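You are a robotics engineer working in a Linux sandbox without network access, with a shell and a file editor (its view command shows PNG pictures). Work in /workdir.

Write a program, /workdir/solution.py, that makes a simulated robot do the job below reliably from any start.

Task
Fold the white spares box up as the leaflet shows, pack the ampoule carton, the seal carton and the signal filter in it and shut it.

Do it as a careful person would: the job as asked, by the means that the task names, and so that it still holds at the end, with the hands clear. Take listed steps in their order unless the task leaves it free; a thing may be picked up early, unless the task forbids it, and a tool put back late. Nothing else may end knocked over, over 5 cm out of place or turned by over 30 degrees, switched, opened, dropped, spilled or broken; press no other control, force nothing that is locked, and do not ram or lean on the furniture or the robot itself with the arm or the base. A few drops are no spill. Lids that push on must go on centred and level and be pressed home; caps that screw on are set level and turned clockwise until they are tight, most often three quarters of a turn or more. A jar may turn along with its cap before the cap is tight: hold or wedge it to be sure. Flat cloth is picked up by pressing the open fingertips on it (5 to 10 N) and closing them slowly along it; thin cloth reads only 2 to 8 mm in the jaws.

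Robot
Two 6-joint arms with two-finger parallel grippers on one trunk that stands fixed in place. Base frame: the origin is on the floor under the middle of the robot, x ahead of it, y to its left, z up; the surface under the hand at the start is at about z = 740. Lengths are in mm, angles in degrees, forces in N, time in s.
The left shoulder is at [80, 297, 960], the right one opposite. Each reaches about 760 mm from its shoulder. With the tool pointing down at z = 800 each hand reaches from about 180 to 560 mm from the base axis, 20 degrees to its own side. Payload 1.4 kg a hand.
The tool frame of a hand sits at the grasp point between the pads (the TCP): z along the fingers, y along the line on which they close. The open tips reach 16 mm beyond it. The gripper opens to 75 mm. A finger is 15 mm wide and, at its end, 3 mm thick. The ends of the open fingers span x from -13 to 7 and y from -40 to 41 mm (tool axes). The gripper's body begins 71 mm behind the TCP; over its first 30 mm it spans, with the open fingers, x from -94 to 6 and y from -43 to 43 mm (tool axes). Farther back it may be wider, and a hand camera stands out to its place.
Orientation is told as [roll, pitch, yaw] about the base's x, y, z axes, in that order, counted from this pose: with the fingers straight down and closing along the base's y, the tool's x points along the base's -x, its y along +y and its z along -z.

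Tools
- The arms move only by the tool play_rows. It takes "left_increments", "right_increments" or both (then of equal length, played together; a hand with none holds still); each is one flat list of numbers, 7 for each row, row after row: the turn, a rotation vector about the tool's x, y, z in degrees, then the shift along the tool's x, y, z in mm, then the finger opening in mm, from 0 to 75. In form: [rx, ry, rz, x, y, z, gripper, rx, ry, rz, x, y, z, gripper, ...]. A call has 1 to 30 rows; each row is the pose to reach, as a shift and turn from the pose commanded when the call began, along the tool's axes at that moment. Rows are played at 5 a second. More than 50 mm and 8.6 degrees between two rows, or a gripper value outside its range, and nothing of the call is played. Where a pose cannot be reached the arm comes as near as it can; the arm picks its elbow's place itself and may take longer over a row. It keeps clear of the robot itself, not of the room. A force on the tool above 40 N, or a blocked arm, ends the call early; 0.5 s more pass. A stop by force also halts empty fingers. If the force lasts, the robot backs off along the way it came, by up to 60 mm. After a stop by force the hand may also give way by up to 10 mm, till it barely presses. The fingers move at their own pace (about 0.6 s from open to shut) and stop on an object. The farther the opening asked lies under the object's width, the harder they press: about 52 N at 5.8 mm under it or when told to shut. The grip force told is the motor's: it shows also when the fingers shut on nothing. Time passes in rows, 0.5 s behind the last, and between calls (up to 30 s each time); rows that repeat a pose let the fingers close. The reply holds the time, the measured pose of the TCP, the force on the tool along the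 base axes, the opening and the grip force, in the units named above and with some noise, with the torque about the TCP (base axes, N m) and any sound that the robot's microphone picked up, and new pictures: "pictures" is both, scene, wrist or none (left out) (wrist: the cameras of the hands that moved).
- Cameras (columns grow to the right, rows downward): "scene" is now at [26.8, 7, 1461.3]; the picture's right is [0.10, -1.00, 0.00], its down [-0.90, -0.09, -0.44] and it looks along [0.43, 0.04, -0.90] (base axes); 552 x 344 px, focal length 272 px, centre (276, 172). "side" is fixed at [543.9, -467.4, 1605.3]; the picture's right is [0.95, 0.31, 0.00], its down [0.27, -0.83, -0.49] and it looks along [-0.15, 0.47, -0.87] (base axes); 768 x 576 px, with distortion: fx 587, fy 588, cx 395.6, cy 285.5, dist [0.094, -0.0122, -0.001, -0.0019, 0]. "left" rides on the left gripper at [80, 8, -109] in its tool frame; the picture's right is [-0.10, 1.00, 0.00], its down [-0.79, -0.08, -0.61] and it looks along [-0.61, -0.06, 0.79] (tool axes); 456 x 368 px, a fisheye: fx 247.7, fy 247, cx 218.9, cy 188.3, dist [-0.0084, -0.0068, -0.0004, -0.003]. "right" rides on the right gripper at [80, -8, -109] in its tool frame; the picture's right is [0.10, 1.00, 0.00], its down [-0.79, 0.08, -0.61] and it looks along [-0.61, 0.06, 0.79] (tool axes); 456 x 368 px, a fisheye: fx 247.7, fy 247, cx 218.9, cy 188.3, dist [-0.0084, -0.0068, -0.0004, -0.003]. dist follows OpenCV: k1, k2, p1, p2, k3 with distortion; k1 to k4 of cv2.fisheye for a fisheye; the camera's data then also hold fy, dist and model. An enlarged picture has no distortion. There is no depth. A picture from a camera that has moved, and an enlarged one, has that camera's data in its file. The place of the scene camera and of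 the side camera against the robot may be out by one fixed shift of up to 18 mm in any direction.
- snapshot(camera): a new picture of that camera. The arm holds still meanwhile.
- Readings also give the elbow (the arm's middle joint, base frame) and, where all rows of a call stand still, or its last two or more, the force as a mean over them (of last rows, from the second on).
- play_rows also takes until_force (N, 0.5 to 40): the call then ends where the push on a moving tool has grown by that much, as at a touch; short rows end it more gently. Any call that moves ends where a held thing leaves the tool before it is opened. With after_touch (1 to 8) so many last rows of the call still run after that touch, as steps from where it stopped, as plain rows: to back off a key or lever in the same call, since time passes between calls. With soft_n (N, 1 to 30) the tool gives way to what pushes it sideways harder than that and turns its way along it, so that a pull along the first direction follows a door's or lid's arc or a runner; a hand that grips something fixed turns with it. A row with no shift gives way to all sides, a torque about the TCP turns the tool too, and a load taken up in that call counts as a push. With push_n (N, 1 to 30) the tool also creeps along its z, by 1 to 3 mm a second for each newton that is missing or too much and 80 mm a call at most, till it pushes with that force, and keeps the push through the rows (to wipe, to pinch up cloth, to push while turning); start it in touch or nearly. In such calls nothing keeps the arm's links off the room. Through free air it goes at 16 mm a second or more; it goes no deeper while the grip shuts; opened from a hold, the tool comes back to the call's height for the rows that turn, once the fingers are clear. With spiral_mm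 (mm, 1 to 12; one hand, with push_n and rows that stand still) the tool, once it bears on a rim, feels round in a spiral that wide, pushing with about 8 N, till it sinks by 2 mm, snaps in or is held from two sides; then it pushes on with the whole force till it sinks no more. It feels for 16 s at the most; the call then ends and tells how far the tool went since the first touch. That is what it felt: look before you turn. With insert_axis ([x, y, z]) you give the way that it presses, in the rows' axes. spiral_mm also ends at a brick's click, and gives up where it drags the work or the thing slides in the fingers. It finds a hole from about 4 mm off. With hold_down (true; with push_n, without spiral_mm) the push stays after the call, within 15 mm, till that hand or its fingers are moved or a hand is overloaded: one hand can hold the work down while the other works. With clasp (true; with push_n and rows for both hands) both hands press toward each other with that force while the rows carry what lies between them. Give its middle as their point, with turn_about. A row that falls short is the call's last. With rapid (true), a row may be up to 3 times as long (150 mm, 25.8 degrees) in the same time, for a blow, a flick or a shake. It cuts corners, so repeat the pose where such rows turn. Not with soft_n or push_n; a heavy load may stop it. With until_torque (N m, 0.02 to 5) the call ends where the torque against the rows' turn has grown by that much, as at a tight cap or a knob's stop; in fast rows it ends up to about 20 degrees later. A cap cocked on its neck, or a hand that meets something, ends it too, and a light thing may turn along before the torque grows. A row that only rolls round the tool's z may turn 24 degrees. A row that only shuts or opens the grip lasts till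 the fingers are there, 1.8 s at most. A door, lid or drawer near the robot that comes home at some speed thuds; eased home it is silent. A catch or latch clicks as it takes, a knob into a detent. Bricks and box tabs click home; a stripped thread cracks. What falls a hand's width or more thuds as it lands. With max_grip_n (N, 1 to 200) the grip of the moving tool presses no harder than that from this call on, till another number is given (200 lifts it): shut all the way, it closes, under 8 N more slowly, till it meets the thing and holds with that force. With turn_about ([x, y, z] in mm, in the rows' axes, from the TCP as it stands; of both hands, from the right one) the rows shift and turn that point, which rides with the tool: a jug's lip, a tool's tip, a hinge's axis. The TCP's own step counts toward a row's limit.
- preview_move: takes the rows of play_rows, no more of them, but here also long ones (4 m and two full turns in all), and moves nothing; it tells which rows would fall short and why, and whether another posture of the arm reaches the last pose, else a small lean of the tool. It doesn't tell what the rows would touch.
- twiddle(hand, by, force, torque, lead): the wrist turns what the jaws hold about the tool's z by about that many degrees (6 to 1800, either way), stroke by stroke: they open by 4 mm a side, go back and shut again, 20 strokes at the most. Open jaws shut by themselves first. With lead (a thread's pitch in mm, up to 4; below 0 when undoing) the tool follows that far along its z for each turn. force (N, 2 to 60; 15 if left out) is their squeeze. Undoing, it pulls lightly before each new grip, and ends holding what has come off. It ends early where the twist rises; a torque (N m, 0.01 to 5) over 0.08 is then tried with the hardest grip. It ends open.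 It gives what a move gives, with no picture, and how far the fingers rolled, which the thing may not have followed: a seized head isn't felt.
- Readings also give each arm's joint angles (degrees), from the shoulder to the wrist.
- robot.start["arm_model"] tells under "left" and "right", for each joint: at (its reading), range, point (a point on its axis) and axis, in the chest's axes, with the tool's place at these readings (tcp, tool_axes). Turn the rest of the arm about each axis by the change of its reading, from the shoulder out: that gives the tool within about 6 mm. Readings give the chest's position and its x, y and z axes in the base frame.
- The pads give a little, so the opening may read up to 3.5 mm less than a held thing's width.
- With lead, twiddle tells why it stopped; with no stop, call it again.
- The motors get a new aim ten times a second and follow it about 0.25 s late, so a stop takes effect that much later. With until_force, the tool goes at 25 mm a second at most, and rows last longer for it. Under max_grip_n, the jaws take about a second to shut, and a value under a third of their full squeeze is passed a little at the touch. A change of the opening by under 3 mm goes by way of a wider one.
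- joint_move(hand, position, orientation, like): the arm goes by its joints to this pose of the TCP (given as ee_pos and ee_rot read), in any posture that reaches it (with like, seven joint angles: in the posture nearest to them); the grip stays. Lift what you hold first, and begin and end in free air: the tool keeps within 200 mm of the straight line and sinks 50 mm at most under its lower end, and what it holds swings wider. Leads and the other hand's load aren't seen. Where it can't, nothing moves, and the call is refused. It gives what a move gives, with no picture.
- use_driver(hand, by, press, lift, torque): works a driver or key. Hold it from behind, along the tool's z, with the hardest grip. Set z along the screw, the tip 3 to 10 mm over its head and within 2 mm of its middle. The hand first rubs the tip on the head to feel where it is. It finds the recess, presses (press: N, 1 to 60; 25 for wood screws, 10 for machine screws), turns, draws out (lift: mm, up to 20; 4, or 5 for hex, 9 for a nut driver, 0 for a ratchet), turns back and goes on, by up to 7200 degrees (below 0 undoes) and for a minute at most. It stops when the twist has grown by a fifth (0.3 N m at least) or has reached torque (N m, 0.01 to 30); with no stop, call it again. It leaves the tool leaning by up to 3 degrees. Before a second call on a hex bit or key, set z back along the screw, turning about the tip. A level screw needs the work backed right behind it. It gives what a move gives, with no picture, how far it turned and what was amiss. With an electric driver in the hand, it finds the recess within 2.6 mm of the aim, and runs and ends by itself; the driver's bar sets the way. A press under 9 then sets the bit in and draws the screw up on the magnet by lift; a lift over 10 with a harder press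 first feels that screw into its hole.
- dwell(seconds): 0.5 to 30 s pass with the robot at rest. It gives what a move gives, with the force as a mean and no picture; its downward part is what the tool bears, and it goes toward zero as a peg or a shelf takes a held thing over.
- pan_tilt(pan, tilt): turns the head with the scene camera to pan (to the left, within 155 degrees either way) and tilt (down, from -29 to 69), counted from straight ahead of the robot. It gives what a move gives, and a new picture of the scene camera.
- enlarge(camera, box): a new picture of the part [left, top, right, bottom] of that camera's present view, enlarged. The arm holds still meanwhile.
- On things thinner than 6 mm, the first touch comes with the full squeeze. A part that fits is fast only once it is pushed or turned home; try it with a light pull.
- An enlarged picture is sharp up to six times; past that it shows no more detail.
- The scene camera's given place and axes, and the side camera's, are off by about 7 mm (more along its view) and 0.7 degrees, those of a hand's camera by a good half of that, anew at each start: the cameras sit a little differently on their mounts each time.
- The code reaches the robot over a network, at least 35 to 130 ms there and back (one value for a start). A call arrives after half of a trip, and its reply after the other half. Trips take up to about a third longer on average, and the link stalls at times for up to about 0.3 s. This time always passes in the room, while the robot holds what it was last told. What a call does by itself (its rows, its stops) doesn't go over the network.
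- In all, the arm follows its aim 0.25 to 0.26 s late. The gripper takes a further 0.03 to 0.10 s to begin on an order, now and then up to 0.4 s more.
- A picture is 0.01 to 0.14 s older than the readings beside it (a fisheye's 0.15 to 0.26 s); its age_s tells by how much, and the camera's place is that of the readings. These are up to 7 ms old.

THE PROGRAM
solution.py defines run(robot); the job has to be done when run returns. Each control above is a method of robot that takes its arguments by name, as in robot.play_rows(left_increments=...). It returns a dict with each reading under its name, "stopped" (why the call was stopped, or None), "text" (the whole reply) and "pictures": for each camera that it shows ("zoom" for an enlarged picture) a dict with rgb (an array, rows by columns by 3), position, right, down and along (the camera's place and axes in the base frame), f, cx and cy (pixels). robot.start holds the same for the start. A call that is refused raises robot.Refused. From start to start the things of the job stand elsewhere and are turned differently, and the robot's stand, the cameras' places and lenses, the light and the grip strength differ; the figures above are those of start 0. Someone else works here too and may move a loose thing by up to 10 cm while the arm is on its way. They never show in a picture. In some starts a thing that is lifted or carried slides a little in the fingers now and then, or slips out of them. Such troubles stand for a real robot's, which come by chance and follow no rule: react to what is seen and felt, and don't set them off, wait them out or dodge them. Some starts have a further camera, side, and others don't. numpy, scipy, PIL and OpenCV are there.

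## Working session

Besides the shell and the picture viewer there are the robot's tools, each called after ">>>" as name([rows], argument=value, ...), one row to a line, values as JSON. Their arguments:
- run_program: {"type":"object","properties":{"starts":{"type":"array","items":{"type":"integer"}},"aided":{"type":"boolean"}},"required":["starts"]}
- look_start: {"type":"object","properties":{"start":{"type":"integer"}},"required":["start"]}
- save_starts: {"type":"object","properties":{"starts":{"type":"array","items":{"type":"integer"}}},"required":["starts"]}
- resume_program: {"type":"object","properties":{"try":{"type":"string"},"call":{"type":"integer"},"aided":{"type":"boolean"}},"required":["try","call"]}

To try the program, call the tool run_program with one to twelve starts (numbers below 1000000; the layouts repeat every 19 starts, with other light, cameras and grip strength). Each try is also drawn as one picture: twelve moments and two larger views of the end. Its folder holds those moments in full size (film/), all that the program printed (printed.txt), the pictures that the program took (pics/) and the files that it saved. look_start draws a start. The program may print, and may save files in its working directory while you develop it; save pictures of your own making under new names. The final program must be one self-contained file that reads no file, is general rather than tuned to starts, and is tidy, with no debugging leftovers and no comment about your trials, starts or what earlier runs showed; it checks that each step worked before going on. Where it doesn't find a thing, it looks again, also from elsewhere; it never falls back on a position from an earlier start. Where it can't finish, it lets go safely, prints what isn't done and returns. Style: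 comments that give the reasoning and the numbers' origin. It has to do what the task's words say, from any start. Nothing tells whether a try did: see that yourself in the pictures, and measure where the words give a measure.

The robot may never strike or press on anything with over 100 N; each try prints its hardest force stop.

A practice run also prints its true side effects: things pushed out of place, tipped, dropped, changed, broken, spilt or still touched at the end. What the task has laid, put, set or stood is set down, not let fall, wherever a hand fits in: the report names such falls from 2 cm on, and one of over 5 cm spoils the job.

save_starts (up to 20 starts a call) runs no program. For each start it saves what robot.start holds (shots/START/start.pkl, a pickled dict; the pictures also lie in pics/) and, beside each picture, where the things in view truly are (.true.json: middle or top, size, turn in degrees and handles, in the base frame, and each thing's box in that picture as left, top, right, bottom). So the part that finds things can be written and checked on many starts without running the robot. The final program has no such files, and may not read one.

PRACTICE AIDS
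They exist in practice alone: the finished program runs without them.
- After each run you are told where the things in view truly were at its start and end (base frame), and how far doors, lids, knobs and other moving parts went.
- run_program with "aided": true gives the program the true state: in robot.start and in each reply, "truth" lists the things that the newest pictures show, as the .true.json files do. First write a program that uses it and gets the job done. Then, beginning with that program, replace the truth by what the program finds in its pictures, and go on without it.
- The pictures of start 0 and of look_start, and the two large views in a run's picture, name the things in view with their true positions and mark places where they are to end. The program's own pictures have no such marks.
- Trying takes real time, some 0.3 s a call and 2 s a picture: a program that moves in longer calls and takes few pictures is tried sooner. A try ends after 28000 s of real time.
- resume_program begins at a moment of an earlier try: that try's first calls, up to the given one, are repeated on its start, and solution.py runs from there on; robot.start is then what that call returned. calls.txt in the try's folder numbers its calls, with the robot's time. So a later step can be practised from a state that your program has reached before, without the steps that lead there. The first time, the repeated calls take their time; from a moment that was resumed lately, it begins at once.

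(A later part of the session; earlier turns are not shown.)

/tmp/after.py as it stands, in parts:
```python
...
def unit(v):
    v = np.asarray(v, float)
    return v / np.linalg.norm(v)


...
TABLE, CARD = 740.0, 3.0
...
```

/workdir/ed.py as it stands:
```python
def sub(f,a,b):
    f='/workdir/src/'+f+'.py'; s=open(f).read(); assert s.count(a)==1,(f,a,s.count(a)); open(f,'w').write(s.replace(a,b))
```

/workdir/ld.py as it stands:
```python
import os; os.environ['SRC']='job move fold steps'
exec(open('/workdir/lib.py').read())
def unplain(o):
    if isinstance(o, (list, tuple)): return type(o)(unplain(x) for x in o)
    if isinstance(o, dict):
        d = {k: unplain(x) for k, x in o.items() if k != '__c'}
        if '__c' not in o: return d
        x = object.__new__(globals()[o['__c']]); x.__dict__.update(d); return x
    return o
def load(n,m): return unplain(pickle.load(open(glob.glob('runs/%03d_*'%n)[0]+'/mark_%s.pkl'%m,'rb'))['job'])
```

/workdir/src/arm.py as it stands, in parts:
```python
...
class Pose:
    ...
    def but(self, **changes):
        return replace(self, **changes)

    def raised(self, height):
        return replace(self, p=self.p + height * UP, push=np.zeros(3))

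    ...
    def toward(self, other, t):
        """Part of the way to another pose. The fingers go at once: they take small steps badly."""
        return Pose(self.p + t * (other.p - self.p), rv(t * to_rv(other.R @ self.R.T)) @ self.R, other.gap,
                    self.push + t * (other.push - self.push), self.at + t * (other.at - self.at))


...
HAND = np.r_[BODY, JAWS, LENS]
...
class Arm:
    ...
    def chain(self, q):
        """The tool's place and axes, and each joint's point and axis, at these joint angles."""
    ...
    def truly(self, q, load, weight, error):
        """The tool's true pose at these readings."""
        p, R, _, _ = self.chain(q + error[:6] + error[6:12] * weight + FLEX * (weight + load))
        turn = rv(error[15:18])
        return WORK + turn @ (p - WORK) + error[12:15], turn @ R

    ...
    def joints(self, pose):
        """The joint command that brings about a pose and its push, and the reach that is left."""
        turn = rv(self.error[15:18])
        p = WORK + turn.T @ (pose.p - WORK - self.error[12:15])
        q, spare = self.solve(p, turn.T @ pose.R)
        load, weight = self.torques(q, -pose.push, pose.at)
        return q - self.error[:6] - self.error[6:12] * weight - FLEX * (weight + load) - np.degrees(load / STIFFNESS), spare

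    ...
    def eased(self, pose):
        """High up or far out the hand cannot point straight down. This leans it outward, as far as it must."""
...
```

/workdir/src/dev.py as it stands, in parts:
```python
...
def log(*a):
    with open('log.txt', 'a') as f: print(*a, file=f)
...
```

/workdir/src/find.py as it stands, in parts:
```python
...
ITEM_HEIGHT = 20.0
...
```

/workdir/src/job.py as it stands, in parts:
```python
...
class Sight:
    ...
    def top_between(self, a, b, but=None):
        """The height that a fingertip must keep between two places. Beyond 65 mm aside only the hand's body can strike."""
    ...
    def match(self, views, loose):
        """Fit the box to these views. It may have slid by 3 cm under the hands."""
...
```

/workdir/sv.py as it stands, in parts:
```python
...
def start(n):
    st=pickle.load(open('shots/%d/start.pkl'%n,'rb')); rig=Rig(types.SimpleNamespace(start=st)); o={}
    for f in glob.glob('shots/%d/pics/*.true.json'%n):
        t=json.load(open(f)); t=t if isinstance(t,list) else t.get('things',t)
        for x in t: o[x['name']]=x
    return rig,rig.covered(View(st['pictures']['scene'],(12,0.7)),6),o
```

```bash
cd /workdir && python3 - <<'E'
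from ed import sub
sub('arm','''    def ways(self, start, end, count):
        """So many poses on the line from one to another. The hand turns as its joints would, lest the wrist meet its stop."""
        (q0, _), (q1, _) = self.joints(start), self.joints(end)
        return [start.toward(end, t).but(R=self.truly(q0 + t * (q1 - q0), 0, 0, self.error)[1])
                for t in np.arange(1, count + 1) / (count + 1)]
''','''    def off_foot(self, p, R):
        """By how much (mm) a commanded pose is clear of the arm's own foot. The guard keeps the hand 70 mm from its axis."""
        return np.linalg.norm((p + HAND @ R.T - self.points[0])[:, :2], axis=1).min() - 70

    def ways(self, start, end, count):
        """So many poses from one to another, round the arm's foot. The hand turns as its joints would, lest the wrist meet its stop."""
        (q0, _), (q1, _) = self.joints(start), self.joints(end)
        ways = [start.toward(end, t).but(R=self.truly(q0 + t * (q1 - q0), 0, 0, self.error)[1])
                for t in np.arange(1, count + 1) / (count + 1)]
        for way in ways:
            lacking = max(28 - self.off_foot(*self.chain(self.joints(way)[0])[:2]), 0)
            way.p = way.p + lacking * unit((way.p - self.points[0]) * [1, 1, 0])
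        return ways
''')
sub('job','''        foot = np.linalg.norm(points[:, :2] - arm.points[0, :2], axis=1).min() - 70
''','')
sub('job','platform, foot, leaflet)      #','platform, arm.off_foot(p, R), leaflet)      #')
sub('move','''    def carry(self, arm, name, pose):''','''    def carrying_height(self, name, a, b):
        """15 mm of air under a held item, so that it cannot fall far. Over things 25: it may slide 16 mm down in the fingers."""
        top = self.top_between(a, b, but=name)
        return top + ITEM_HEIGHT + (25 if top > TABLE else 15)

    def carry(self, arm, name, pose):''')
sub('move','''        legs = [(ends, self.top_between(ends[0].p, ends[1].p, but=name)) for ends in zip([arm.goal] + ways, ways + [pose])]
        path = [arm.eased(end.but(gap=0).raised(top + 35 - end.p[2])) for ends, top in legs for end in ends]        # 15 mm of air under it
''','''        legs = [(ends, self.carrying_height(name, ends[0].p, ends[1].p)) for ends in zip([arm.goal] + ways, ways + [pose])]
        path = [arm.eased(end.but(gap=0).raised(height - end.p[2])) for ends, height in legs for end in ends]
''')
sub('move','self.top_between(arm.p, down.p, but=name) + 35)','self.carrying_height(name, arm.p, down.p))')
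E
grep -n "ITEM_HEIGHT =" src/*.py; python3 t_fl.py | sed -E 's/elbow.*\| foot/foot/' | grep 075; cat > t_sl.py <<'E'
import glob,re
for d in sorted(glob.glob('runs/0[67]*_start*/log.txt')):
    g=None; out=[]
    for l in open(d):
        m=re.match(r'(grip|down) (\w+ \w+) \w t\d+ \[\s*(\S+)\s+(\S+)\s+(\S+)\s*\]',l)
        if m and m[1]=='down' and float(m[5])>8.5: out.append('%s %s'%(m[2][:4],m[5]))
        if 'slipped out' in l: out.append('OUT')
    if out: print(d[5:-8],out)
E
python3 t_sl.py
```

```text
src/find.py:109:ITEM_HEIGHT = 20.0
075_start58 ('9', '9.0') 14 foot 32 28 25 23 29 23 23 29 29
075_start58 None 14 foot 31 28 23 22 28 28 34 43 43
075_start59 None 14 foot 60 46 38 34 32 36 38 44 44
075_start60 ('9', '4.0') 14 foot 35 28 26 25 28 22 21 27 27
075_start60 None 14 foot 34 28 27 24 28 28 34 45 45
075_start66 None 10 foot 21 27 24 32 32
075_start67 ('10', '19.0') 14 foot 28 26 28 25 28 21 20 25 25
075_start67 None 15 foot 43 34 28 27 25 28 25 27 35 35
075_start69 ('10', '26.0') 14 foot 30 28 27 25 28 20 19 23 23
075_start69 ('8', '10.0') 14 foot 31 28 27 24 28 23 23 30 30
075_start69 None 10 foot 22 27 24 31 31
075_start70 ('8', '12.0') 14 foot 25 27 18 17 26 28 35 26 26
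075_start70 None 10 foot 28 28 24 33 33
075_start71 ('9', '12.0') 14 foot 34 28 26 24 28 22 22 28 28
075_start71 ('10', '23.0') 14 foot 33 28 27 23 28 28 33 44 44
075_start71 None 14 foot 33 28 27 23 28 32 42 56 56
075_start72 ('10', '26.0') 14 foot 37 27 25 26 28 19 15 18 18
075_start72 None 14 foot 36 27 26 26 28 25 28 36 36
075_start74 None 13 foot 22 25 27 22 19 20 23 23
075_start75 ('9', '15.0') 12 foot 22 20 27 26 31 31 31
075_start75 ('9', '21.0') 14 foot 26 27 21 20 27 29 35 39 38
075_start75 None 14 foot 26 27 20 19 27 34 46 53 53
062_start40 ['sign 11.2']
062_start47 ['ampo 9.5']
062_start55 ['OUT', 'OUT', 'OUT']
062_start57 ['sign 11.2']
064_start63 ['sign 9.6']
064_start67 ['sign 9.9']
066_start60 ['sign 10.7']
066_start61 ['sign 18.3']
066_start72 ['ampo 10.5']
066_start73 ['ampo 9.']
066_start78 ['sign 9.5', 'OUT']
071_start63 ['sign 8.6']
071_start67 ['sign 8.7']
074_start60 ['sign 15.9']
074_start61 ['ampo 9.3']
074_start63 ['sign 10.1']
074_start64 ['sign 12.1']
074_start73 ['ampo 9.1']
075_start63 ['ampo 9.', 'sign 16.2']
075_start67 ['sign 16.3']
```

```bash
cd /workdir; ./fin old/clean_076.py; ./mk QUIET=1
```

```text
2219 lines
```

>>> run_program(starts=[95,99,100,101,102,103,106,111,116,117,104,105], aided=true)

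```text
start 95: the program ran to its end; ended at 1465 s after 775 calls; force stops 0; side effects: none; picture: runs/076_start95/film.png
truly, at the start (base frame, mm): white spares box middle [404.0, 127.0, 741.0], turned -171.0 degrees; ampoule carton middle [305.0, -240.0, 750.0], turned 169.0 degrees; white spares box inside top [404.0, 125.0, 743.0], turned -171.0 degrees; seal carton middle [448.0, -326.0, 750.0], turned 103.0 degrees; signal filter middle [331.0, 407.0, 750.0], turned -118.0 degrees; white spares box right lid wing middle [320.0, -97.0, 741.0], turned to 0.0 degrees (shut 90.0, open 0.0); white spares box right back ear middle [295.0, 4.0, 741.0], turned to 0.0 degrees (shut 90.0, open 0.0); white spares box lid middle [434.0, -77.0, 741.0], turned to 0.0 degrees (shut 90.0, open 0.0); white spares box lid flap middle [448.0, -172.0, 741.0], turned to 0.0 degrees (shut 90.0, open 0.0); white spares box back wall middle [419.0, 22.0, 741.0], turned to -0.0 degrees (shut 90.0, open 0.0); white spares box right side middle [279.0, 108.0, 741.0], turned to 0.0 degrees (shut 90.0, open 0.0); white spares box right front ear middle [264.0, 215.0, 741.0], turned to -0.0 degrees (shut 90.0, open 0.0); white spares box front wall middle [388.0, 232.0, 741.0], turned to -0.0 degrees (shut 90.0, open 0.0); white spares box left lid wing middle [549.0, -63.0, 741.0], turned to 0.0 degrees (shut 90.0, open 0.0); white spares box wall top middle [384.0, 259.0, 741.0], turned to -0.0 degrees (shut 90.0, open 0.0); white spares box inner wall middle [380.0, 285.0, 741.0], turned to 0.0 degrees (shut 90.0, open 0.0)
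truly, at the end (base frame, mm): white spares box middle [366.0, 52.0, 741.0], turned 180.0 degrees; ampoule carton middle [387.0, 23.0, 753.0], turned 179.0 degrees; white spares box inside top [366.0, 50.0, 743.0], turned 180.0 degrees; signal filter middle [310.0, 49.0, 753.0], turned -90.0 degrees
truly, parts that move: white spares box right lid wing turns from 90 (shut) to 0 (open) degrees: 0 at the start, 0 to 156.2 on the way, 91.7 at the end; white spares box right back ear turns from 90 (shut) to 0 (open) degrees: 0 at the start, -26.1 to 157.4 on the way, 90.1 at the end; white spares box lid turns from 90 (shut) to 0 (open) degrees: 0 at the start, -1 to 93.9 on the way, 93.9 at the end; white spares box lid flap turns from 90 (shut) to 0 (open) degrees: 0 at the start, -18.1 to 126.4 on the way, 85.9 at the end; white spares box back wall turns from 90 (shut) to 0 (open) degrees: -0 at the start, -1.9 to 91.2 on the way, 87.5 at the end; white spares box right side turns from 90 (shut) to 0 (open) degrees: 0 at the start, 0 to 147.1 on the way, 89.8 at the end; white spares box right front ear turns from 90 (shut) to 0 (open) degrees: -0 at the start, -25.7 to 157.2 on the way, 89.6 at the end; white spares box front wall turns from 90 (shut) to 0 (open) degrees: -0 at the start, -4.3 to 91 on the way, 89.5 at the end

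start 99: the program ran to its end; ended at 1397 s after 723 calls; force stops 0; side effects: none; picture: runs/076_start99/film.png
truly, at the start (base frame, mm): white spares box middle [382.0, -148.0, 741.0], turned -15.0 degrees; ampoule carton middle [566.0, -363.0, 750.0], turned 128.0 degrees; white spares box inside top [383.0, -146.0, 743.0], turned -15.0 degrees; seal carton middle [407.0, -439.0, 750.0], turned 127.0 degrees; signal filter middle [346.0, 401.0, 750.0], turned -88.0 degrees; white spares box left back ear middle [289.0, -13.0, 741.0], turned to 0.0 degrees (shut 90.0, open 0.0); white spares box left lid wing middle [326.0, 85.0, 741.0], turned to 0.0 degrees (shut 90.0, open 0.0); white spares box left side middle [261.0, -114.0, 741.0], turned to 0.0 degrees (shut 90.0, open 0.0); white spares box back wall middle [410.0, -46.0, 741.0], turned to -0.0 degrees (shut 90.0, open 0.0); white spares box lid middle [437.0, 51.0, 741.0], turned to 0.0 degrees (shut 90.0, open 0.0); white spares box lid flap middle [462.0, 144.0, 741.0], turned to 0.0 degrees (shut 90.0, open 0.0); white spares box left front ear middle [233.0, -218.0, 741.0], turned to -0.0 degrees (shut 90.0, open 0.0); white spares box right lid wing middle [549.0, 24.0, 741.0], turned to 0.0 degrees (shut 90.0, open 0.0); white spares box right back ear middle [531.0, -80.0, 741.0], turned to 0.0 degrees (shut 90.0, open 0.0); white spares box front wall middle [354.0, -250.0, 741.0], turned to -0.0 degrees (shut 90.0, open 0.0); white spares box right side middle [503.0, -181.0, 741.0], turned to 0.0 degrees (shut 90.0, open 0.0)
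truly, at the end (base frame, mm): white spares box middle [359.0, -59.0, 741.0], turned -1.0 degrees; ampoule carton middle [376.0, -86.0, 753.0], turned 179.0 degrees; white spares box inside top [359.0, -57.0, 743.0], turned -1.0 degrees; signal filter middle [301.0, -56.0, 753.0], turned -91.0 degrees
truly, parts that move: white spares box left back ear turns from 90 (shut) to 0 (open) degrees: 0 at the start, -26.5 to 157.8 on the way, 91.6 at the end; white spares box left lid wing turns from 90 (shut) to 0 (open) degrees: 0 at the start, -0.8 to 154.4 on the way, 92.1 at the end; white spares box left side turns from 90 (shut) to 0 (open) degrees: 0 at the start, 0 to 147.2 on the way, 89.9 at the end; white spares box back wall turns from 90 (shut) to 0 (open) degrees: -0 at the start, -1.1 to 91.3 on the way, 87.7 at the end; white spares box lid turns from 90 (shut) to 0 (open) degrees: 0 at the start, -1 to 94 on the way, 94 at the end; white spares box lid flap turns from 90 (shut) to 0 (open) degrees: 0 at the start, -12.9 to 127.3 on the way, 85.7 at the end; white spares box left front ear turns from 90 (shut) to 0 (open) degrees: -0 at the start, -26.1 to 156.9 on the way, 89.6 at the end; white spares box right lid wing turns from 90 (shut) to 0 (open) degrees: 0 at the start, 0 to 155.5 on the way, 92.9 at the end

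start 100: the program ran to its end; ended at 1409 s after 705 calls; force stops 1, the hardest at 40 N; side effects: none; picture: runs/076_start100/film.png
truly, at the start (base frame, mm): white spares box middle [307.0, -70.0, 741.0], turned -6.0 degrees; ampoule carton middle [509.0, -298.0, 750.0], turned -23.0 degrees; white spares box inside top [307.0, -68.0, 743.0], turned -6.0 degrees; seal carton middle [403.0, -406.0, 750.0], turned 47.0 degrees; signal filter middle [267.0, 415.0, 750.0], turned -114.0 degrees; white spares box back wall middle [318.0, 35.0, 741.0], turned to -0.0 degrees (shut 90.0, open 0.0); white spares box lid middle [328.0, 135.0, 741.0], turned to 0.0 degrees (shut 90.0, open 0.0); white spares box inner wall middle [290.0, -229.0, 741.0], turned to -0.0 degrees (shut 90.0, open 0.0); white spares box right back ear middle [442.0, 22.0, 741.0], turned to 0.0 degrees (shut 90.0, open 0.0); white spares box wall top middle [293.0, -202.0, 741.0], turned to -0.0 degrees (shut 90.0, open 0.0); white spares box right lid wing middle [443.0, 126.0, 741.0], turned to 0.0 degrees (shut 90.0, open 0.0); white spares box left back ear middle [193.0, 48.0, 741.0], turned to 0.0 degrees (shut 90.0, open 0.0); white spares box left lid wing middle [214.0, 150.0, 741.0], turned to 0.0 degrees (shut 90.0, open 0.0); white spares box front wall middle [295.0, -175.0, 741.0], turned to -0.0 degrees (shut 90.0, open 0.0); white spares box lid flap middle [338.0, 231.0, 741.0], turned to 0.0 degrees (shut 90.0, open 0.0); white spares box right front ear middle [420.0, -190.0, 741.0], turned to -0.0 degrees (shut 90.0, open 0.0)
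truly, at the end (base frame, mm): white spares box middle [356.0, -56.0, 741.0], turned 0.0 degrees; ampoule carton middle [375.0, -84.0, 753.0], turned 0.0 degrees; white spares box inside top [356.0, -54.0, 743.0], turned 0.0 degrees; seal carton middle [375.0, -21.0, 753.0], turned -179.0 degrees; signal filter middle [300.0, -50.0, 753.0], turned 91.0 degrees
truly, parts that move: white spares box back wall turns from 90 (shut) to 0 (open) degrees: -0 at the start, -2.5 to 91.3 on the way, 87.5 at the end; white spares box lid turns from 90 (shut) to 0 (open) degrees: 0 at the start, -0.8 to 94.3 on the way, 94.3 at the end; white spares box inner wall turns from 90 (shut) to 0 (open) degrees: -0 at the start, -0 to 114.4 on the way, 99.1 at the end; white spares box right back ear turns from 90 (shut) to 0 (open) degrees: 0 at the start, -14.4 to 157.2 on the way, 89.5 at the end; white spares box wall top turns from 90 (shut) to 0 (open) degrees: -0 at the start, -0.2 to 98 on the way, 79.9 at the end; white spares box right lid wing turns from 90 (shut) to 0 (open) degrees: 0 at the start, 0 to 156.1 on the way, 92.7 at the end; white spares box left back ear turns from 90 (shut) to 0 (open) degrees: 0 at the start, -27.8 to 158.6 on the way, 89.4 at the end; white spares box left lid wing turns from 90 (shut) to 0 (open) degrees: 0 at the start, 0 to 157.1 on the way, 91.4 at the end

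start 101: the program ran to its end; ended at 1477 s after 734 calls; force stops 0; side effects: none; picture: runs/076_start101/film.png
truly, at the start (base frame, mm): white spares box middle [373.0, -38.0, 741.0], turned -3.0 degrees; ampoule carton middle [610.0, -187.0, 750.0], turned -157.0 degrees; white spares box inside top [373.0, -37.0, 743.0], turned -3.0 degrees; seal carton middle [504.0, -355.0, 750.0], turned 163.0 degrees; signal filter middle [425.0, 374.0, 750.0], turned 31.0 degrees; white spares box inner wall middle [366.0, -198.0, 741.0], turned to -0.0 degrees (shut 90.0, open 0.0); white spares box wall top middle [367.0, -171.0, 741.0], turned to -0.0 degrees (shut 90.0, open 0.0); white spares box front wall middle [369.0, -144.0, 741.0], turned to -0.0 degrees (shut 90.0, open 0.0); white spares box left front ear middle [243.0, -140.0, 741.0], turned to -0.0 degrees (shut 90.0, open 0.0); white spares box left back ear middle [253.0, 73.0, 741.0], turned to 0.0 degrees (shut 90.0, open 0.0); white spares box left side middle [248.0, -33.0, 741.0], turned to 0.0 degrees (shut 90.0, open 0.0); white spares box back wall middle [378.0, 67.0, 741.0], turned to -0.0 degrees (shut 90.0, open 0.0); white spares box left lid wing middle [267.0, 176.0, 741.0], turned to 0.0 degrees (shut 90.0, open 0.0); white spares box right front ear middle [494.0, -151.0, 741.0], turned to -0.0 degrees (shut 90.0, open 0.0); white spares box lid middle [383.0, 168.0, 741.0], turned to 0.0 degrees (shut 90.0, open 0.0); white spares box right side middle [499.0, -44.0, 741.0], turned to 0.0 degrees (shut 90.0, open 0.0)
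truly, at the end (base frame, mm): white spares box middle [354.0, -77.0, 741.0], turned 0.0 degrees; ampoule carton middle [375.0, -105.0, 753.0], turned -179.0 degrees; white spares box inside top [354.0, -75.0, 743.0], turned 0.0 degrees; seal carton middle [370.0, -44.0, 753.0], turned -179.0 degrees; signal filter middle [296.0, -73.0, 753.0], turned -89.0 degrees
truly, parts that move: white spares box inner wall turns from 90 (shut) to 0 (open) degrees: -0 at the start, -0.1 to 108.7 on the way, 98.9 at the end; white spares box wall top turns from 90 (shut) to 0 (open) degrees: -0 at the start, -0.1 to 98.4 on the way, 80.2 at the end; white spares box front wall turns from 90 (shut) to 0 (open) degrees: -0 at the start, -5.8 to 90.9 on the way, 89.5 at the end; white spares box left front ear turns from 90 (shut) to 0 (open) degrees: -0 at the start, -15.4 to 157.6 on the way, 89.6 at the end; white spares box left back ear turns from 90 (shut) to 0 (open) degrees: 0 at the start, -16.1 to 157.9 on the way, 89.4 at the end; white spares box left side turns from 90 (shut) to 0 (open) degrees: 0 at the start, 0 to 143.1 on the way, 89.9 at the end; white spares box back wall turns from 90 (shut) to 0 (open) degrees: -0 at the start, -2.6 to 91.3 on the way, 87.5 at the end; white spares box left lid wing turns from 90 (shut) to 0 (open) degrees: 0 at the start, 0 to 157.4 on the way, 91.7 at the end

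start 102: the program ran to its end; ended at 1429 s after 724 calls; force stops 0; side effects: none; picture: runs/076_start102/film.png
truly, at the start (base frame, mm): white spares box middle [303.0, 63.0, 741.0], turned 8.0 degrees; ampoule carton middle [378.0, -218.0, 750.0], turned -76.0 degrees; white spares box inside top [302.0, 65.0, 743.0], turned 8.0 degrees; seal carton middle [467.0, -191.0, 750.0], turned -87.0 degrees; signal filter middle [418.0, 437.0, 750.0], turned 7.0 degrees; white spares box back wall middle [288.0, 168.0, 741.0], turned to -0.0 degrees (shut 90.0, open 0.0); white spares box inner wall middle [325.0, -95.0, 741.0], turned to -0.0 degrees (shut 90.0, open 0.0); white spares box wall top middle [321.0, -69.0, 741.0], turned to -0.0 degrees (shut 90.0, open 0.0); white spares box lid middle [274.0, 268.0, 741.0], turned to 0.0 degrees (shut 90.0, open 0.0); white spares box front wall middle [317.0, -41.0, 741.0], turned to -0.0 degrees (shut 90.0, open 0.0); white spares box right back ear middle [413.0, 185.0, 741.0], turned to 0.0 degrees (shut 90.0, open 0.0); white spares box left back ear middle [164.0, 150.0, 741.0], turned to 0.0 degrees (shut 90.0, open 0.0); white spares box left front ear middle [193.0, -60.0, 741.0], turned to -0.0 degrees (shut 90.0, open 0.0); white spares box right lid wing middle [388.0, 287.0, 741.0], turned to 0.0 degrees (shut 90.0, open 0.0); white spares box left lid wing middle [160.0, 255.0, 741.0], turned to 0.0 degrees (shut 90.0, open 0.0); white spares box right front ear middle [442.0, -26.0, 741.0], turned to -0.0 degrees (shut 90.0, open 0.0)
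truly, at the end (base frame, mm): white spares box middle [360.0, -62.0, 741.0], turned 0.0 degrees; ampoule carton middle [384.0, -89.0, 753.0], turned 0.0 degrees; white spares box inside top [360.0, -60.0, 743.0], turned 0.0 degrees; seal carton middle [383.0, -28.0, 753.0], turned 1.0 degrees; signal filter middle [305.0, -62.0, 753.0], turned -89.0 degrees
truly, parts that move: white spares box back wall turns from 90 (shut) to 0 (open) degrees: -0 at the start, -1.7 to 91 on the way, 87.5 at the end; white spares box inner wall turns from 90 (shut) to 0 (open) degrees: -0 at the start, -0 to 109.2 on the way, 97.9 at the end; white spares box wall top turns from 90 (shut) to 0 (open) degrees: -0 at the start, -0 to 98 on the way, 81.1 at the end; white spares box lid turns from 90 (shut) to 0 (open) degrees: 0 at the start, -0.9 to 94.1 on the way, 94.1 at the end; white spares box front wall turns from 90 (shut) to 0 (open) degrees: -0 at the start, -3.5 to 90.6 on the way, 89.5 at the end; white spares box right back ear turns from 90 (shut) to 0 (open) degrees: 0 at the start, -19 to 157.2 on the way, 89.4 at the end; white spares box left back ear turns from 90 (shut) to 0 (open) degrees: 0 at the start, -24.2 to 157.2 on the way, 89.4 at the end; white spares box left front ear turns from 90 (shut) to 0 (open) degrees: -0 at the start, -23.8 to 157.5 on the way, 89.6 at the end

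start 103: the program ran to its end; ended at 1573 s after 778 calls; force stops 0; side effects: none; picture: runs/076_start103/film.png
truly, at the start (base frame, mm): white spares box middle [378.0, -17.0, 741.0], turned 5.0 degrees; ampoule carton middle [439.0, -276.0, 750.0], turned -4.0 degrees; white spares box inside top [378.0, -15.0, 743.0], turned 5.0 degrees; seal carton middle [300.0, -391.0, 750.0], turned 84.0 degrees; signal filter middle [335.0, 390.0, 750.0], turned 109.0 degrees; white spares box back wall middle [369.0, 89.0, 741.0], turned to -0.0 degrees (shut 90.0, open 0.0); white spares box left back ear middle [244.0, 78.0, 741.0], turned to 0.0 degrees (shut 90.0, open 0.0); white spares box lid middle [360.0, 189.0, 741.0], turned to 0.0 degrees (shut 90.0, open 0.0); white spares box left lid wing middle [245.0, 182.0, 741.0], turned to 0.0 degrees (shut 90.0, open 0.0); white spares box left side middle [252.0, -27.0, 741.0], turned to 0.0 degrees (shut 90.0, open 0.0); white spares box right back ear middle [494.0, 99.0, 741.0], turned to 0.0 degrees (shut 90.0, open 0.0); white spares box right lid wing middle [475.0, 202.0, 741.0], turned to 0.0 degrees (shut 90.0, open 0.0); white spares box lid flap middle [352.0, 285.0, 741.0], turned to 0.0 degrees (shut 90.0, open 0.0); white spares box right side middle [503.0, -6.0, 741.0], turned to 0.0 degrees (shut 90.0, open 0.0); white spares box front wall middle [387.0, -122.0, 741.0], turned to -0.0 degrees (shut 90.0, open 0.0); white spares box left front ear middle [262.0, -134.0, 741.0], turned to -0.0 degrees (shut 90.0, open 0.0)
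truly, at the end (base frame, mm): white spares box middle [361.0, -73.0, 741.0], turned -2.0 degrees; ampoule carton middle [385.0, -99.0, 753.0], turned -2.0 degrees; white spares box inside top [361.0, -71.0, 743.0], turned -2.0 degrees; seal carton middle [387.0, -38.0, 753.0], turned 178.0 degrees; signal filter middle [305.0, -68.0, 753.0], turned 88.0 degrees
truly, parts that move: white spares box back wall turns from 90 (shut) to 0 (open) degrees: -0 at the start, -1.9 to 91.3 on the way, 87.5 at the end; white spares box left back ear turns from 90 (shut) to 0 (open) degrees: 0 at the start, -28.3 to 158.2 on the way, 89.4 at the end; white spares box lid turns from 90 (shut) to 0 (open) degrees: 0 at the start, -0.6 to 94.2 on the way, 94.2 at the end; white spares box left lid wing turns from 90 (shut) to 0 (open) degrees: 0 at the start, -0.5 to 156 on the way, 91.6 at the end; white spares box left side turns from 90 (shut) to 0 (open) degrees: 0 at the start, 0 to 148.2 on the way, 90 at the end; white spares box right back ear turns from 90 (shut) to 0 (open) degrees: 0 at the start, -33.7 to 157 on the way, 89.7 at the end; white spares box right lid wing turns from 90 (shut) to 0 (open) degrees: 0 at the start, 0 to 155.5 on the way, 92.3 at the end; white spares box lid flap turns from 90 (shut) to 0 (open) degrees: 0 at the start, -16.7 to 125.5 on the way, 85.5 at the end

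start 106: the program ran to its end; ended at 1462 s after 745 calls; force stops 0; side effects: none; picture: runs/076_start106/film.png
truly, at the start (base frame, mm): white spares box middle [419.0, -66.0, 741.0], turned 4.0 degrees; ampoule carton middle [333.0, -492.0, 750.0], turned -94.0 degrees; white spares box inside top [419.0, -64.0, 743.0], turned 4.0 degrees; seal carton middle [483.0, -355.0, 750.0], turned 173.0 degrees; signal filter middle [631.0, 226.0, 750.0], turned -100.0 degrees; white spares box left back ear middle [286.0, 29.0, 741.0], turned to 0.0 degrees (shut 90.0, open 0.0); white spares box left front ear middle [302.0, -183.0, 741.0], turned to -0.0 degrees (shut 90.0, open 0.0); white spares box left lid wing middle [288.0, 134.0, 741.0], turned to 0.0 degrees (shut 90.0, open 0.0); white spares box left side middle [294.0, -75.0, 741.0], turned to 0.0 degrees (shut 90.0, open 0.0); white spares box back wall middle [411.0, 40.0, 741.0], turned to -0.0 degrees (shut 90.0, open 0.0); white spares box inner wall middle [431.0, -225.0, 741.0], turned to -0.0 degrees (shut 90.0, open 0.0); white spares box lid middle [403.0, 140.0, 741.0], turned to 0.0 degrees (shut 90.0, open 0.0); white spares box wall top middle [429.0, -199.0, 741.0], turned to -0.0 degrees (shut 90.0, open 0.0); white spares box front wall middle [427.0, -171.0, 741.0], turned to -0.0 degrees (shut 90.0, open 0.0); white spares box lid flap middle [396.0, 236.0, 741.0], turned to 0.0 degrees (shut 90.0, open 0.0); white spares box right back ear middle [536.0, 49.0, 741.0], turned to 0.0 degrees (shut 90.0, open 0.0)
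truly, at the end (base frame, mm): white spares box middle [365.0, -73.0, 741.0], turned 2.0 degrees; ampoule carton middle [385.0, -99.0, 753.0], turned 2.0 degrees; white spares box inside top [364.0, -71.0, 743.0], turned 2.0 degrees; seal carton middle [385.0, -38.0, 753.0], turned -178.0 degrees; signal filter middle [308.0, -72.0, 753.0], turned -88.0 degrees
truly, parts that move: white spares box left back ear turns from 90 (shut) to 0 (open) degrees: 0 at the start, -24.4 to 158.1 on the way, 90.3 at the end; white spares box left front ear turns from 90 (shut) to 0 (open) degrees: -0 at the start, -24.4 to 157.3 on the way, 89.6 at the end; white spares box left lid wing turns from 90 (shut) to 0 (open) degrees: 0 at the start, -0.1 to 156.5 on the way, 91.7 at the end; white spares box left side turns from 90 (shut) to 0 (open) degrees: 0 at the start, 0 to 144.9 on the way, 89.6 at the end; white spares box back wall turns from 90 (shut) to 0 (open) degrees: -0 at the start, -1.3 to 91 on the way, 87.6 at the end; white spares box inner wall turns from 90 (shut) to 0 (open) degrees: -0 at the start, -0 to 112.9 on the way, 99.7 at the end; white spares box lid turns from 90 (shut) to 0 (open) degrees: 0 at the start, -0.8 to 93.9 on the way, 93.9 at the end; white spares box wall top turns from 90 (shut) to 0 (open) degrees: -0 at the start, -0.3 to 97.8 on the way, 79.3 at the end

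start 111: the program ran to its end; ended at 1290 s after 687 calls; force stops 0; side effects: none; picture: runs/076_start111/film.png
truly, at the start (base frame, mm): white spares box middle [379.0, -60.0, 741.0], turned -2.0 degrees; ampoule carton middle [331.0, -437.0, 750.0], turned -107.0 degrees; white spares box inside top [379.0, -58.0, 743.0], turned -2.0 degrees; seal carton middle [614.0, -366.0, 750.0], turned -179.0 degrees; signal filter middle [469.0, 313.0, 750.0], turned 12.0 degrees; white spares box left back ear middle [257.0, 50.0, 741.0], turned to 0.0 degrees (shut 90.0, open 0.0); white spares box inner wall middle [374.0, -219.0, 741.0], turned to -0.0 degrees (shut 90.0, open 0.0); white spares box left lid wing middle [271.0, 154.0, 741.0], turned to 0.0 degrees (shut 90.0, open 0.0); white spares box wall top middle [374.0, -193.0, 741.0], turned to -0.0 degrees (shut 90.0, open 0.0); white spares box left front ear middle [250.0, -163.0, 741.0], turned to -0.0 degrees (shut 90.0, open 0.0); white spares box back wall middle [383.0, 46.0, 741.0], turned to -0.0 degrees (shut 90.0, open 0.0); white spares box front wall middle [375.0, -165.0, 741.0], turned to -0.0 degrees (shut 90.0, open 0.0); white spares box left side middle [253.0, -55.0, 741.0], turned to 0.0 degrees (shut 90.0, open 0.0); white spares box lid middle [386.0, 147.0, 741.0], turned to 0.0 degrees (shut 90.0, open 0.0); white spares box lid flap middle [389.0, 243.0, 741.0], turned to 0.0 degrees (shut 90.0, open 0.0); white spares box right front ear middle [501.0, -171.0, 741.0], turned to -0.0 degrees (shut 90.0, open 0.0)
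truly, at the end (base frame, mm): white spares box middle [363.0, -62.0, 741.0], turned -1.0 degrees; ampoule carton middle [384.0, -89.0, 753.0], turned -1.0 degrees; white spares box inside top [363.0, -60.0, 743.0], turned -1.0 degrees; seal carton middle [382.0, -30.0, 753.0], turned 179.0 degrees; signal filter middle [305.0, -59.0, 753.0], turned -91.0 degrees
truly, parts that move: white spares box left back ear turns from 90 (shut) to 0 (open) degrees: 0 at the start, -24.6 to 157.9 on the way, 91.8 at the end; white spares box inner wall turns from 90 (shut) to 0 (open) degrees: -0 at the start, -0 to 115.4 on the way, 99 at the end; white spares box left lid wing turns from 90 (shut) to 0 (open) degrees: 0 at the start, 0 to 154.7 on the way, 92.3 at the end; white spares box wall top turns from 90 (shut) to 0 (open) degrees: -0 at the start, -0.3 to 98.3 on the way, 80 at the end; white spares box left front ear turns from 90 (shut) to 0 (open) degrees: -0 at the start, -24.2 to 156.9 on the way, 89.6 at the end; white spares box back wall turns from 90 (shut) to 0 (open) degrees: -0 at the start, -1.4 to 91.2 on the way, 87.7 at the end; white spares box front wall turns from 90 (shut) to 0 (open) degrees: -0 at the start, -7.4 to 90.6 on the way, 89.5 at the end; white spares box left side turns from 90 (shut) to 0 (open) degrees: 0 at the start, 0 to 146.5 on the way, 89.9 at the end

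start 116: the program ran to its end; ended at 1420 s after 706 calls; force stops 0; side effects: none; picture: runs/076_start116/film.png
truly, at the start (base frame, mm): white spares box middle [283.0, 9.0, 741.0], turned -16.0 degrees; ampoule carton middle [266.0, -285.0, 750.0], turned -22.0 degrees; white spares box inside top [284.0, 11.0, 743.0], turned -16.0 degrees; seal carton middle [488.0, -267.0, 750.0], turned 60.0 degrees; signal filter middle [237.0, 529.0, 750.0], turned -36.0 degrees; white spares box wall top middle [247.0, -119.0, 741.0], turned to -0.0 degrees (shut 90.0, open 0.0); white spares box front wall middle [254.0, -92.0, 741.0], turned to -0.0 degrees (shut 90.0, open 0.0); white spares box back wall middle [312.0, 111.0, 741.0], turned to -0.0 degrees (shut 90.0, open 0.0); white spares box inner wall middle [239.0, -144.0, 741.0], turned to -0.0 degrees (shut 90.0, open 0.0); white spares box right front ear middle [374.0, -128.0, 741.0], turned to -0.0 degrees (shut 90.0, open 0.0); white spares box left side middle [162.0, 44.0, 741.0], turned to 0.0 degrees (shut 90.0, open 0.0); white spares box left back ear middle [191.0, 145.0, 741.0], turned to 0.0 degrees (shut 90.0, open 0.0); white spares box right side middle [404.0, -25.0, 741.0], turned to 0.0 degrees (shut 90.0, open 0.0); white spares box lid middle [340.0, 208.0, 741.0], turned to 0.0 degrees (shut 90.0, open 0.0); white spares box left lid wing middle [229.0, 242.0, 741.0], turned to 0.0 degrees (shut 90.0, open 0.0); white spares box right back ear middle [433.0, 76.0, 741.0], turned to 0.0 degrees (shut 90.0, open 0.0)
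truly, at the end (base frame, mm): white spares box middle [364.0, -65.0, 741.0], turned 0.0 degrees; ampoule carton middle [387.0, -93.0, 753.0], turned 1.0 degrees; white spares box inside top [364.0, -63.0, 743.0], turned 0.0 degrees; seal carton middle [387.0, -33.0, 753.0], turned 0.0 degrees; signal filter middle [306.0, -73.0, 753.0], turned 90.0 degrees
truly, parts that move: white spares box wall top turns from 90 (shut) to 0 (open) degrees: -0 at the start, -0.3 to 98.4 on the way, 81.1 at the end; white spares box front wall turns from 90 (shut) to 0 (open) degrees: -0 at the start, -6.1 to 90.6 on the way, 89.5 at the end; white spares box back wall turns from 90 (shut) to 0 (open) degrees: -0 at the start, -1.8 to 91.4 on the way, 87.9 at the end; white spares box inner wall turns from 90 (shut) to 0 (open) degrees: -0 at the start, -0 to 108.7 on the way, 97.9 at the end; white spares box right front ear turns from 90 (shut) to 0 (open) degrees: -0 at the start, -33.6 to 157.2 on the way, 89.6 at the end; white spares box left side turns from 90 (shut) to 0 (open) degrees: 0 at the start, 0 to 148.6 on the way, 89.7 at the end; white spares box left back ear turns from 90 (shut) to 0 (open) degrees: 0 at the start, -30 to 158.3 on the way, 92.5 at the end; white spares box right side turns from 90 (shut) to 0 (open) degrees: 0 at the start, 0 to 149.4 on the way, 89.7 at the end

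start 117: the program ran to its end; ended at 1444 s after 744 calls; force stops 0; side effects: none; picture: runs/076_start117/film.png
truly, at the start (base frame, mm): white spares box middle [276.0, 56.0, 741.0], turned 0.0 degrees; ampoule carton middle [282.0, -290.0, 750.0], turned 163.0 degrees; white spares box inside top [276.0, 58.0, 743.0], turned 0.0 degrees; seal carton middle [264.0, -193.0, 750.0], turned -138.0 degrees; signal filter middle [325.0, 508.0, 750.0], turned 18.0 degrees; white spares box inner wall middle [275.0, -104.0, 741.0], turned to -0.0 degrees (shut 90.0, open 0.0); white spares box wall top middle [275.0, -77.0, 741.0], turned to -0.0 degrees (shut 90.0, open 0.0); white spares box front wall middle [275.0, -50.0, 741.0], turned to -0.0 degrees (shut 90.0, open 0.0); white spares box right front ear middle [401.0, -52.0, 741.0], turned to -0.0 degrees (shut 90.0, open 0.0); white spares box back wall middle [276.0, 162.0, 741.0], turned to -0.0 degrees (shut 90.0, open 0.0); white spares box left front ear middle [150.0, -51.0, 741.0], turned to -0.0 degrees (shut 90.0, open 0.0); white spares box right side middle [402.0, 55.0, 741.0], turned to 0.0 degrees (shut 90.0, open 0.0); white spares box lid middle [277.0, 262.0, 741.0], turned to 0.0 degrees (shut 90.0, open 0.0); white spares box right back ear middle [402.0, 161.0, 741.0], turned to 0.0 degrees (shut 90.0, open 0.0); white spares box left back ear middle [151.0, 162.0, 741.0], turned to 0.0 degrees (shut 90.0, open 0.0); white spares box right lid wing middle [393.0, 265.0, 741.0], turned to 0.0 degrees (shut 90.0, open 0.0)
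truly, at the end (base frame, mm): white spares box middle [356.0, -54.0, 741.0], turned 1.0 degrees; ampoule carton middle [378.0, -81.0, 753.0], turned -180.0 degrees; white spares box inside top [356.0, -53.0, 743.0], turned 1.0 degrees; seal carton middle [379.0, -20.0, 753.0], turned -179.0 degrees; signal filter middle [300.0, -53.0, 753.0], turned -89.0 degrees
truly, parts that move: white spares box inner wall turns from 90 (shut) to 0 (open) degrees: -0 at the start, -0 to 107.2 on the way, 99.1 at the end; white spares box wall top turns from 90 (shut) to 0 (open) degrees: -0 at the start, -0.3 to 98.5 on the way, 79.9 at the end; white spares box front wall turns from 90 (shut) to 0 (open) degrees: -0 at the start, -7.7 to 90.6 on the way, 89.5 at the end; white spares box right front ear turns from 90 (shut) to 0 (open) degrees: -0 at the start, -30.2 to 157.4 on the way, 89.6 at the end; white spares box back wall turns from 90 (shut) to 0 (open) degrees: -0 at the start, -1.9 to 91 on the way, 87.5 at the end; white spares box left front ear turns from 90 (shut) to 0 (open) degrees: -0 at the start, -24.1 to 156.9 on the way, 89.6 at the end; white spares box right side turns from 90 (shut) to 0 (open) degrees: 0 at the start, 0 to 148.8 on the way, 89.4 at the end; white spares box lid turns from 90 (shut) to 0 (open) degrees: 0 at the start, -0.6 to 93.4 on the way, 93.4 at the end

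start 104: the program ran to its end; ended at 1521 s after 800 calls; force stops 4, the hardest at 40 N; side effects: none; picture: runs/076_start104/film.png
truly, at the start (base frame, mm): white spares box middle [421.0, -63.0, 741.0], turned -18.0 degrees; ampoule carton middle [474.0, -328.0, 750.0], turned -164.0 degrees; white spares box inside top [422.0, -61.0, 743.0], turned -18.0 degrees; seal carton middle [460.0, -421.0, 750.0], turned 178.0 degrees; signal filter middle [467.0, 362.0, 750.0], turned 145.0 degrees; white spares box left side middle [301.0, -25.0, 741.0], turned to 0.0 degrees (shut 90.0, open 0.0); white spares box left back ear middle [334.0, 75.0, 741.0], turned to 0.0 degrees (shut 90.0, open 0.0); white spares box left front ear middle [269.0, -127.0, 741.0], turned to -0.0 degrees (shut 90.0, open 0.0); white spares box left lid wing middle [375.0, 171.0, 741.0], turned to 0.0 degrees (shut 90.0, open 0.0); white spares box back wall middle [453.0, 38.0, 741.0], turned to -0.0 degrees (shut 90.0, open 0.0); white spares box inner wall middle [373.0, -216.0, 741.0], turned to -0.0 degrees (shut 90.0, open 0.0); white spares box wall top middle [381.0, -190.0, 741.0], turned to -0.0 degrees (shut 90.0, open 0.0); white spares box front wall middle [389.0, -164.0, 741.0], turned to -0.0 degrees (shut 90.0, open 0.0); white spares box lid middle [484.0, 133.0, 741.0], turned to 0.0 degrees (shut 90.0, open 0.0); white spares box right front ear middle [508.0, -204.0, 741.0], turned to -0.0 degrees (shut 90.0, open 0.0); white spares box right side middle [541.0, -101.0, 741.0], turned to 0.0 degrees (shut 90.0, open 0.0)
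truly, at the end (base frame, mm): white spares box middle [371.0, -76.0, 741.0], turned 0.0 degrees; ampoule carton middle [398.0, -103.0, 753.0], turned 180.0 degrees; white spares box inside top [371.0, -74.0, 743.0], turned 0.0 degrees; seal carton middle [389.0, -40.0, 753.0], turned -180.0 degrees; signal filter middle [316.0, -76.0, 753.0], turned -90.0 degrees
truly, parts that move: white spares box left side turns from 90 (shut) to 0 (open) degrees: 0 at the start, 0 to 148.3 on the way, 90.4 at the end; white spares box left back ear turns from 90 (shut) to 0 (open) degrees: 0 at the start, -28.7 to 157.6 on the way, 90.5 at the end; white spares box left front ear turns from 90 (shut) to 0 (open) degrees: -0 at the start, -28.1 to 157.6 on the way, 89.6 at the end; white spares box left lid wing turns from 90 (shut) to 0 (open) degrees: 0 at the start, -2 to 156 on the way, 92 at the end; white spares box back wall turns from 90 (shut) to 0 (open) degrees: -0 at the start, -2.7 to 91.2 on the way, 87.5 at the end; white spares box inner wall turns from 90 (shut) to 0 (open) degrees: -0 at the start, -0.1 to 107.1 on the way, 99.4 at the end; white spares box wall top turns from 90 (shut) to 0 (open) degrees: -0 at the start, -0.4 to 98.3 on the way, 79.6 at the end; white spares box front wall turns from 90 (shut) to 0 (open) degrees: -0 at the start, -3.5 to 90.7 on the way, 89.5 at the end

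start 105: the program ran to its end; ended at 1389 s after 712 calls; force stops 1, the hardest at 40 N; side effects: none; picture: runs/076_start105/film.png
truly, at the start (base frame, mm): white spares box middle [428.0, -128.0, 741.0], turned -12.0 degrees; ampoule carton middle [343.0, -416.0, 750.0], turned -41.0 degrees; white spares box inside top [428.0, -127.0, 743.0], turned -12.0 degrees; seal carton middle [646.0, -366.0, 750.0], turned -137.0 degrees; signal filter middle [450.0, 271.0, 750.0], turned -106.0 degrees; white spares box left back ear middle [326.0, 0.0, 741.0], turned to 0.0 degrees (shut 90.0, open 0.0); white spares box left side middle [305.0, -103.0, 741.0], turned to 0.0 degrees (shut 90.0, open 0.0); white spares box left lid wing middle [357.0, 100.0, 741.0], turned to 0.0 degrees (shut 90.0, open 0.0); white spares box left front ear middle [283.0, -208.0, 741.0], turned to -0.0 degrees (shut 90.0, open 0.0); white spares box inner wall middle [396.0, -285.0, 741.0], turned to -0.0 degrees (shut 90.0, open 0.0); white spares box back wall middle [449.0, -25.0, 741.0], turned to -0.0 degrees (shut 90.0, open 0.0); white spares box wall top middle [401.0, -259.0, 741.0], turned to -0.0 degrees (shut 90.0, open 0.0); white spares box front wall middle [407.0, -232.0, 741.0], turned to -0.0 degrees (shut 90.0, open 0.0); white spares box lid middle [469.0, 74.0, 741.0], turned to 0.0 degrees (shut 90.0, open 0.0); white spares box lid flap middle [489.0, 168.0, 741.0], turned to 0.0 degrees (shut 90.0, open 0.0); white spares box right front ear middle [529.0, -259.0, 741.0], turned to -0.0 degrees (shut 90.0, open 0.0)
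truly, at the end (base frame, mm): white spares box middle [370.0, -58.0, 741.0], turned 0.0 degrees; ampoule carton middle [391.0, -85.0, 753.0], turned 1.0 degrees; white spares box inside top [370.0, -56.0, 743.0], turned 0.0 degrees; seal carton middle [388.0, -22.0, 753.0], turned -179.0 degrees; signal filter middle [312.0, -53.0, 753.0], turned -90.0 degrees
truly, parts that move: white spares box left back ear turns from 90 (shut) to 0 (open) degrees: 0 at the start, -23.8 to 157.7 on the way, 91.3 at the end; white spares box left side turns from 90 (shut) to 0 (open) degrees: 0 at the start, 0 to 144.7 on the way, 89.4 at the end; white spares box left lid wing turns from 90 (shut) to 0 (open) degrees: 0 at the start, -0.2 to 156 on the way, 91.1 at the end; white spares box left front ear turns from 90 (shut) to 0 (open) degrees: -0 at the start, -23.8 to 157.3 on the way, 89.6 at the end; white spares box inner wall turns from 90 (shut) to 0 (open) degrees: -0 at the start, -0 to 113.1 on the way, 98.8 at the end; white spares box back wall turns from 90 (shut) to 0 (open) degrees: -0 at the start, -1.8 to 91 on the way, 87.6 at the end; white spares box wall top turns from 90 (shut) to 0 (open) degrees: -0 at the start, -0.2 to 98.1 on the way, 80.3 at the end; white spares box front wall turns from 90 (shut) to 0 (open) degrees: -0 at the start, -4.4 to 90.6 on the way, 89.5 at the end
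```

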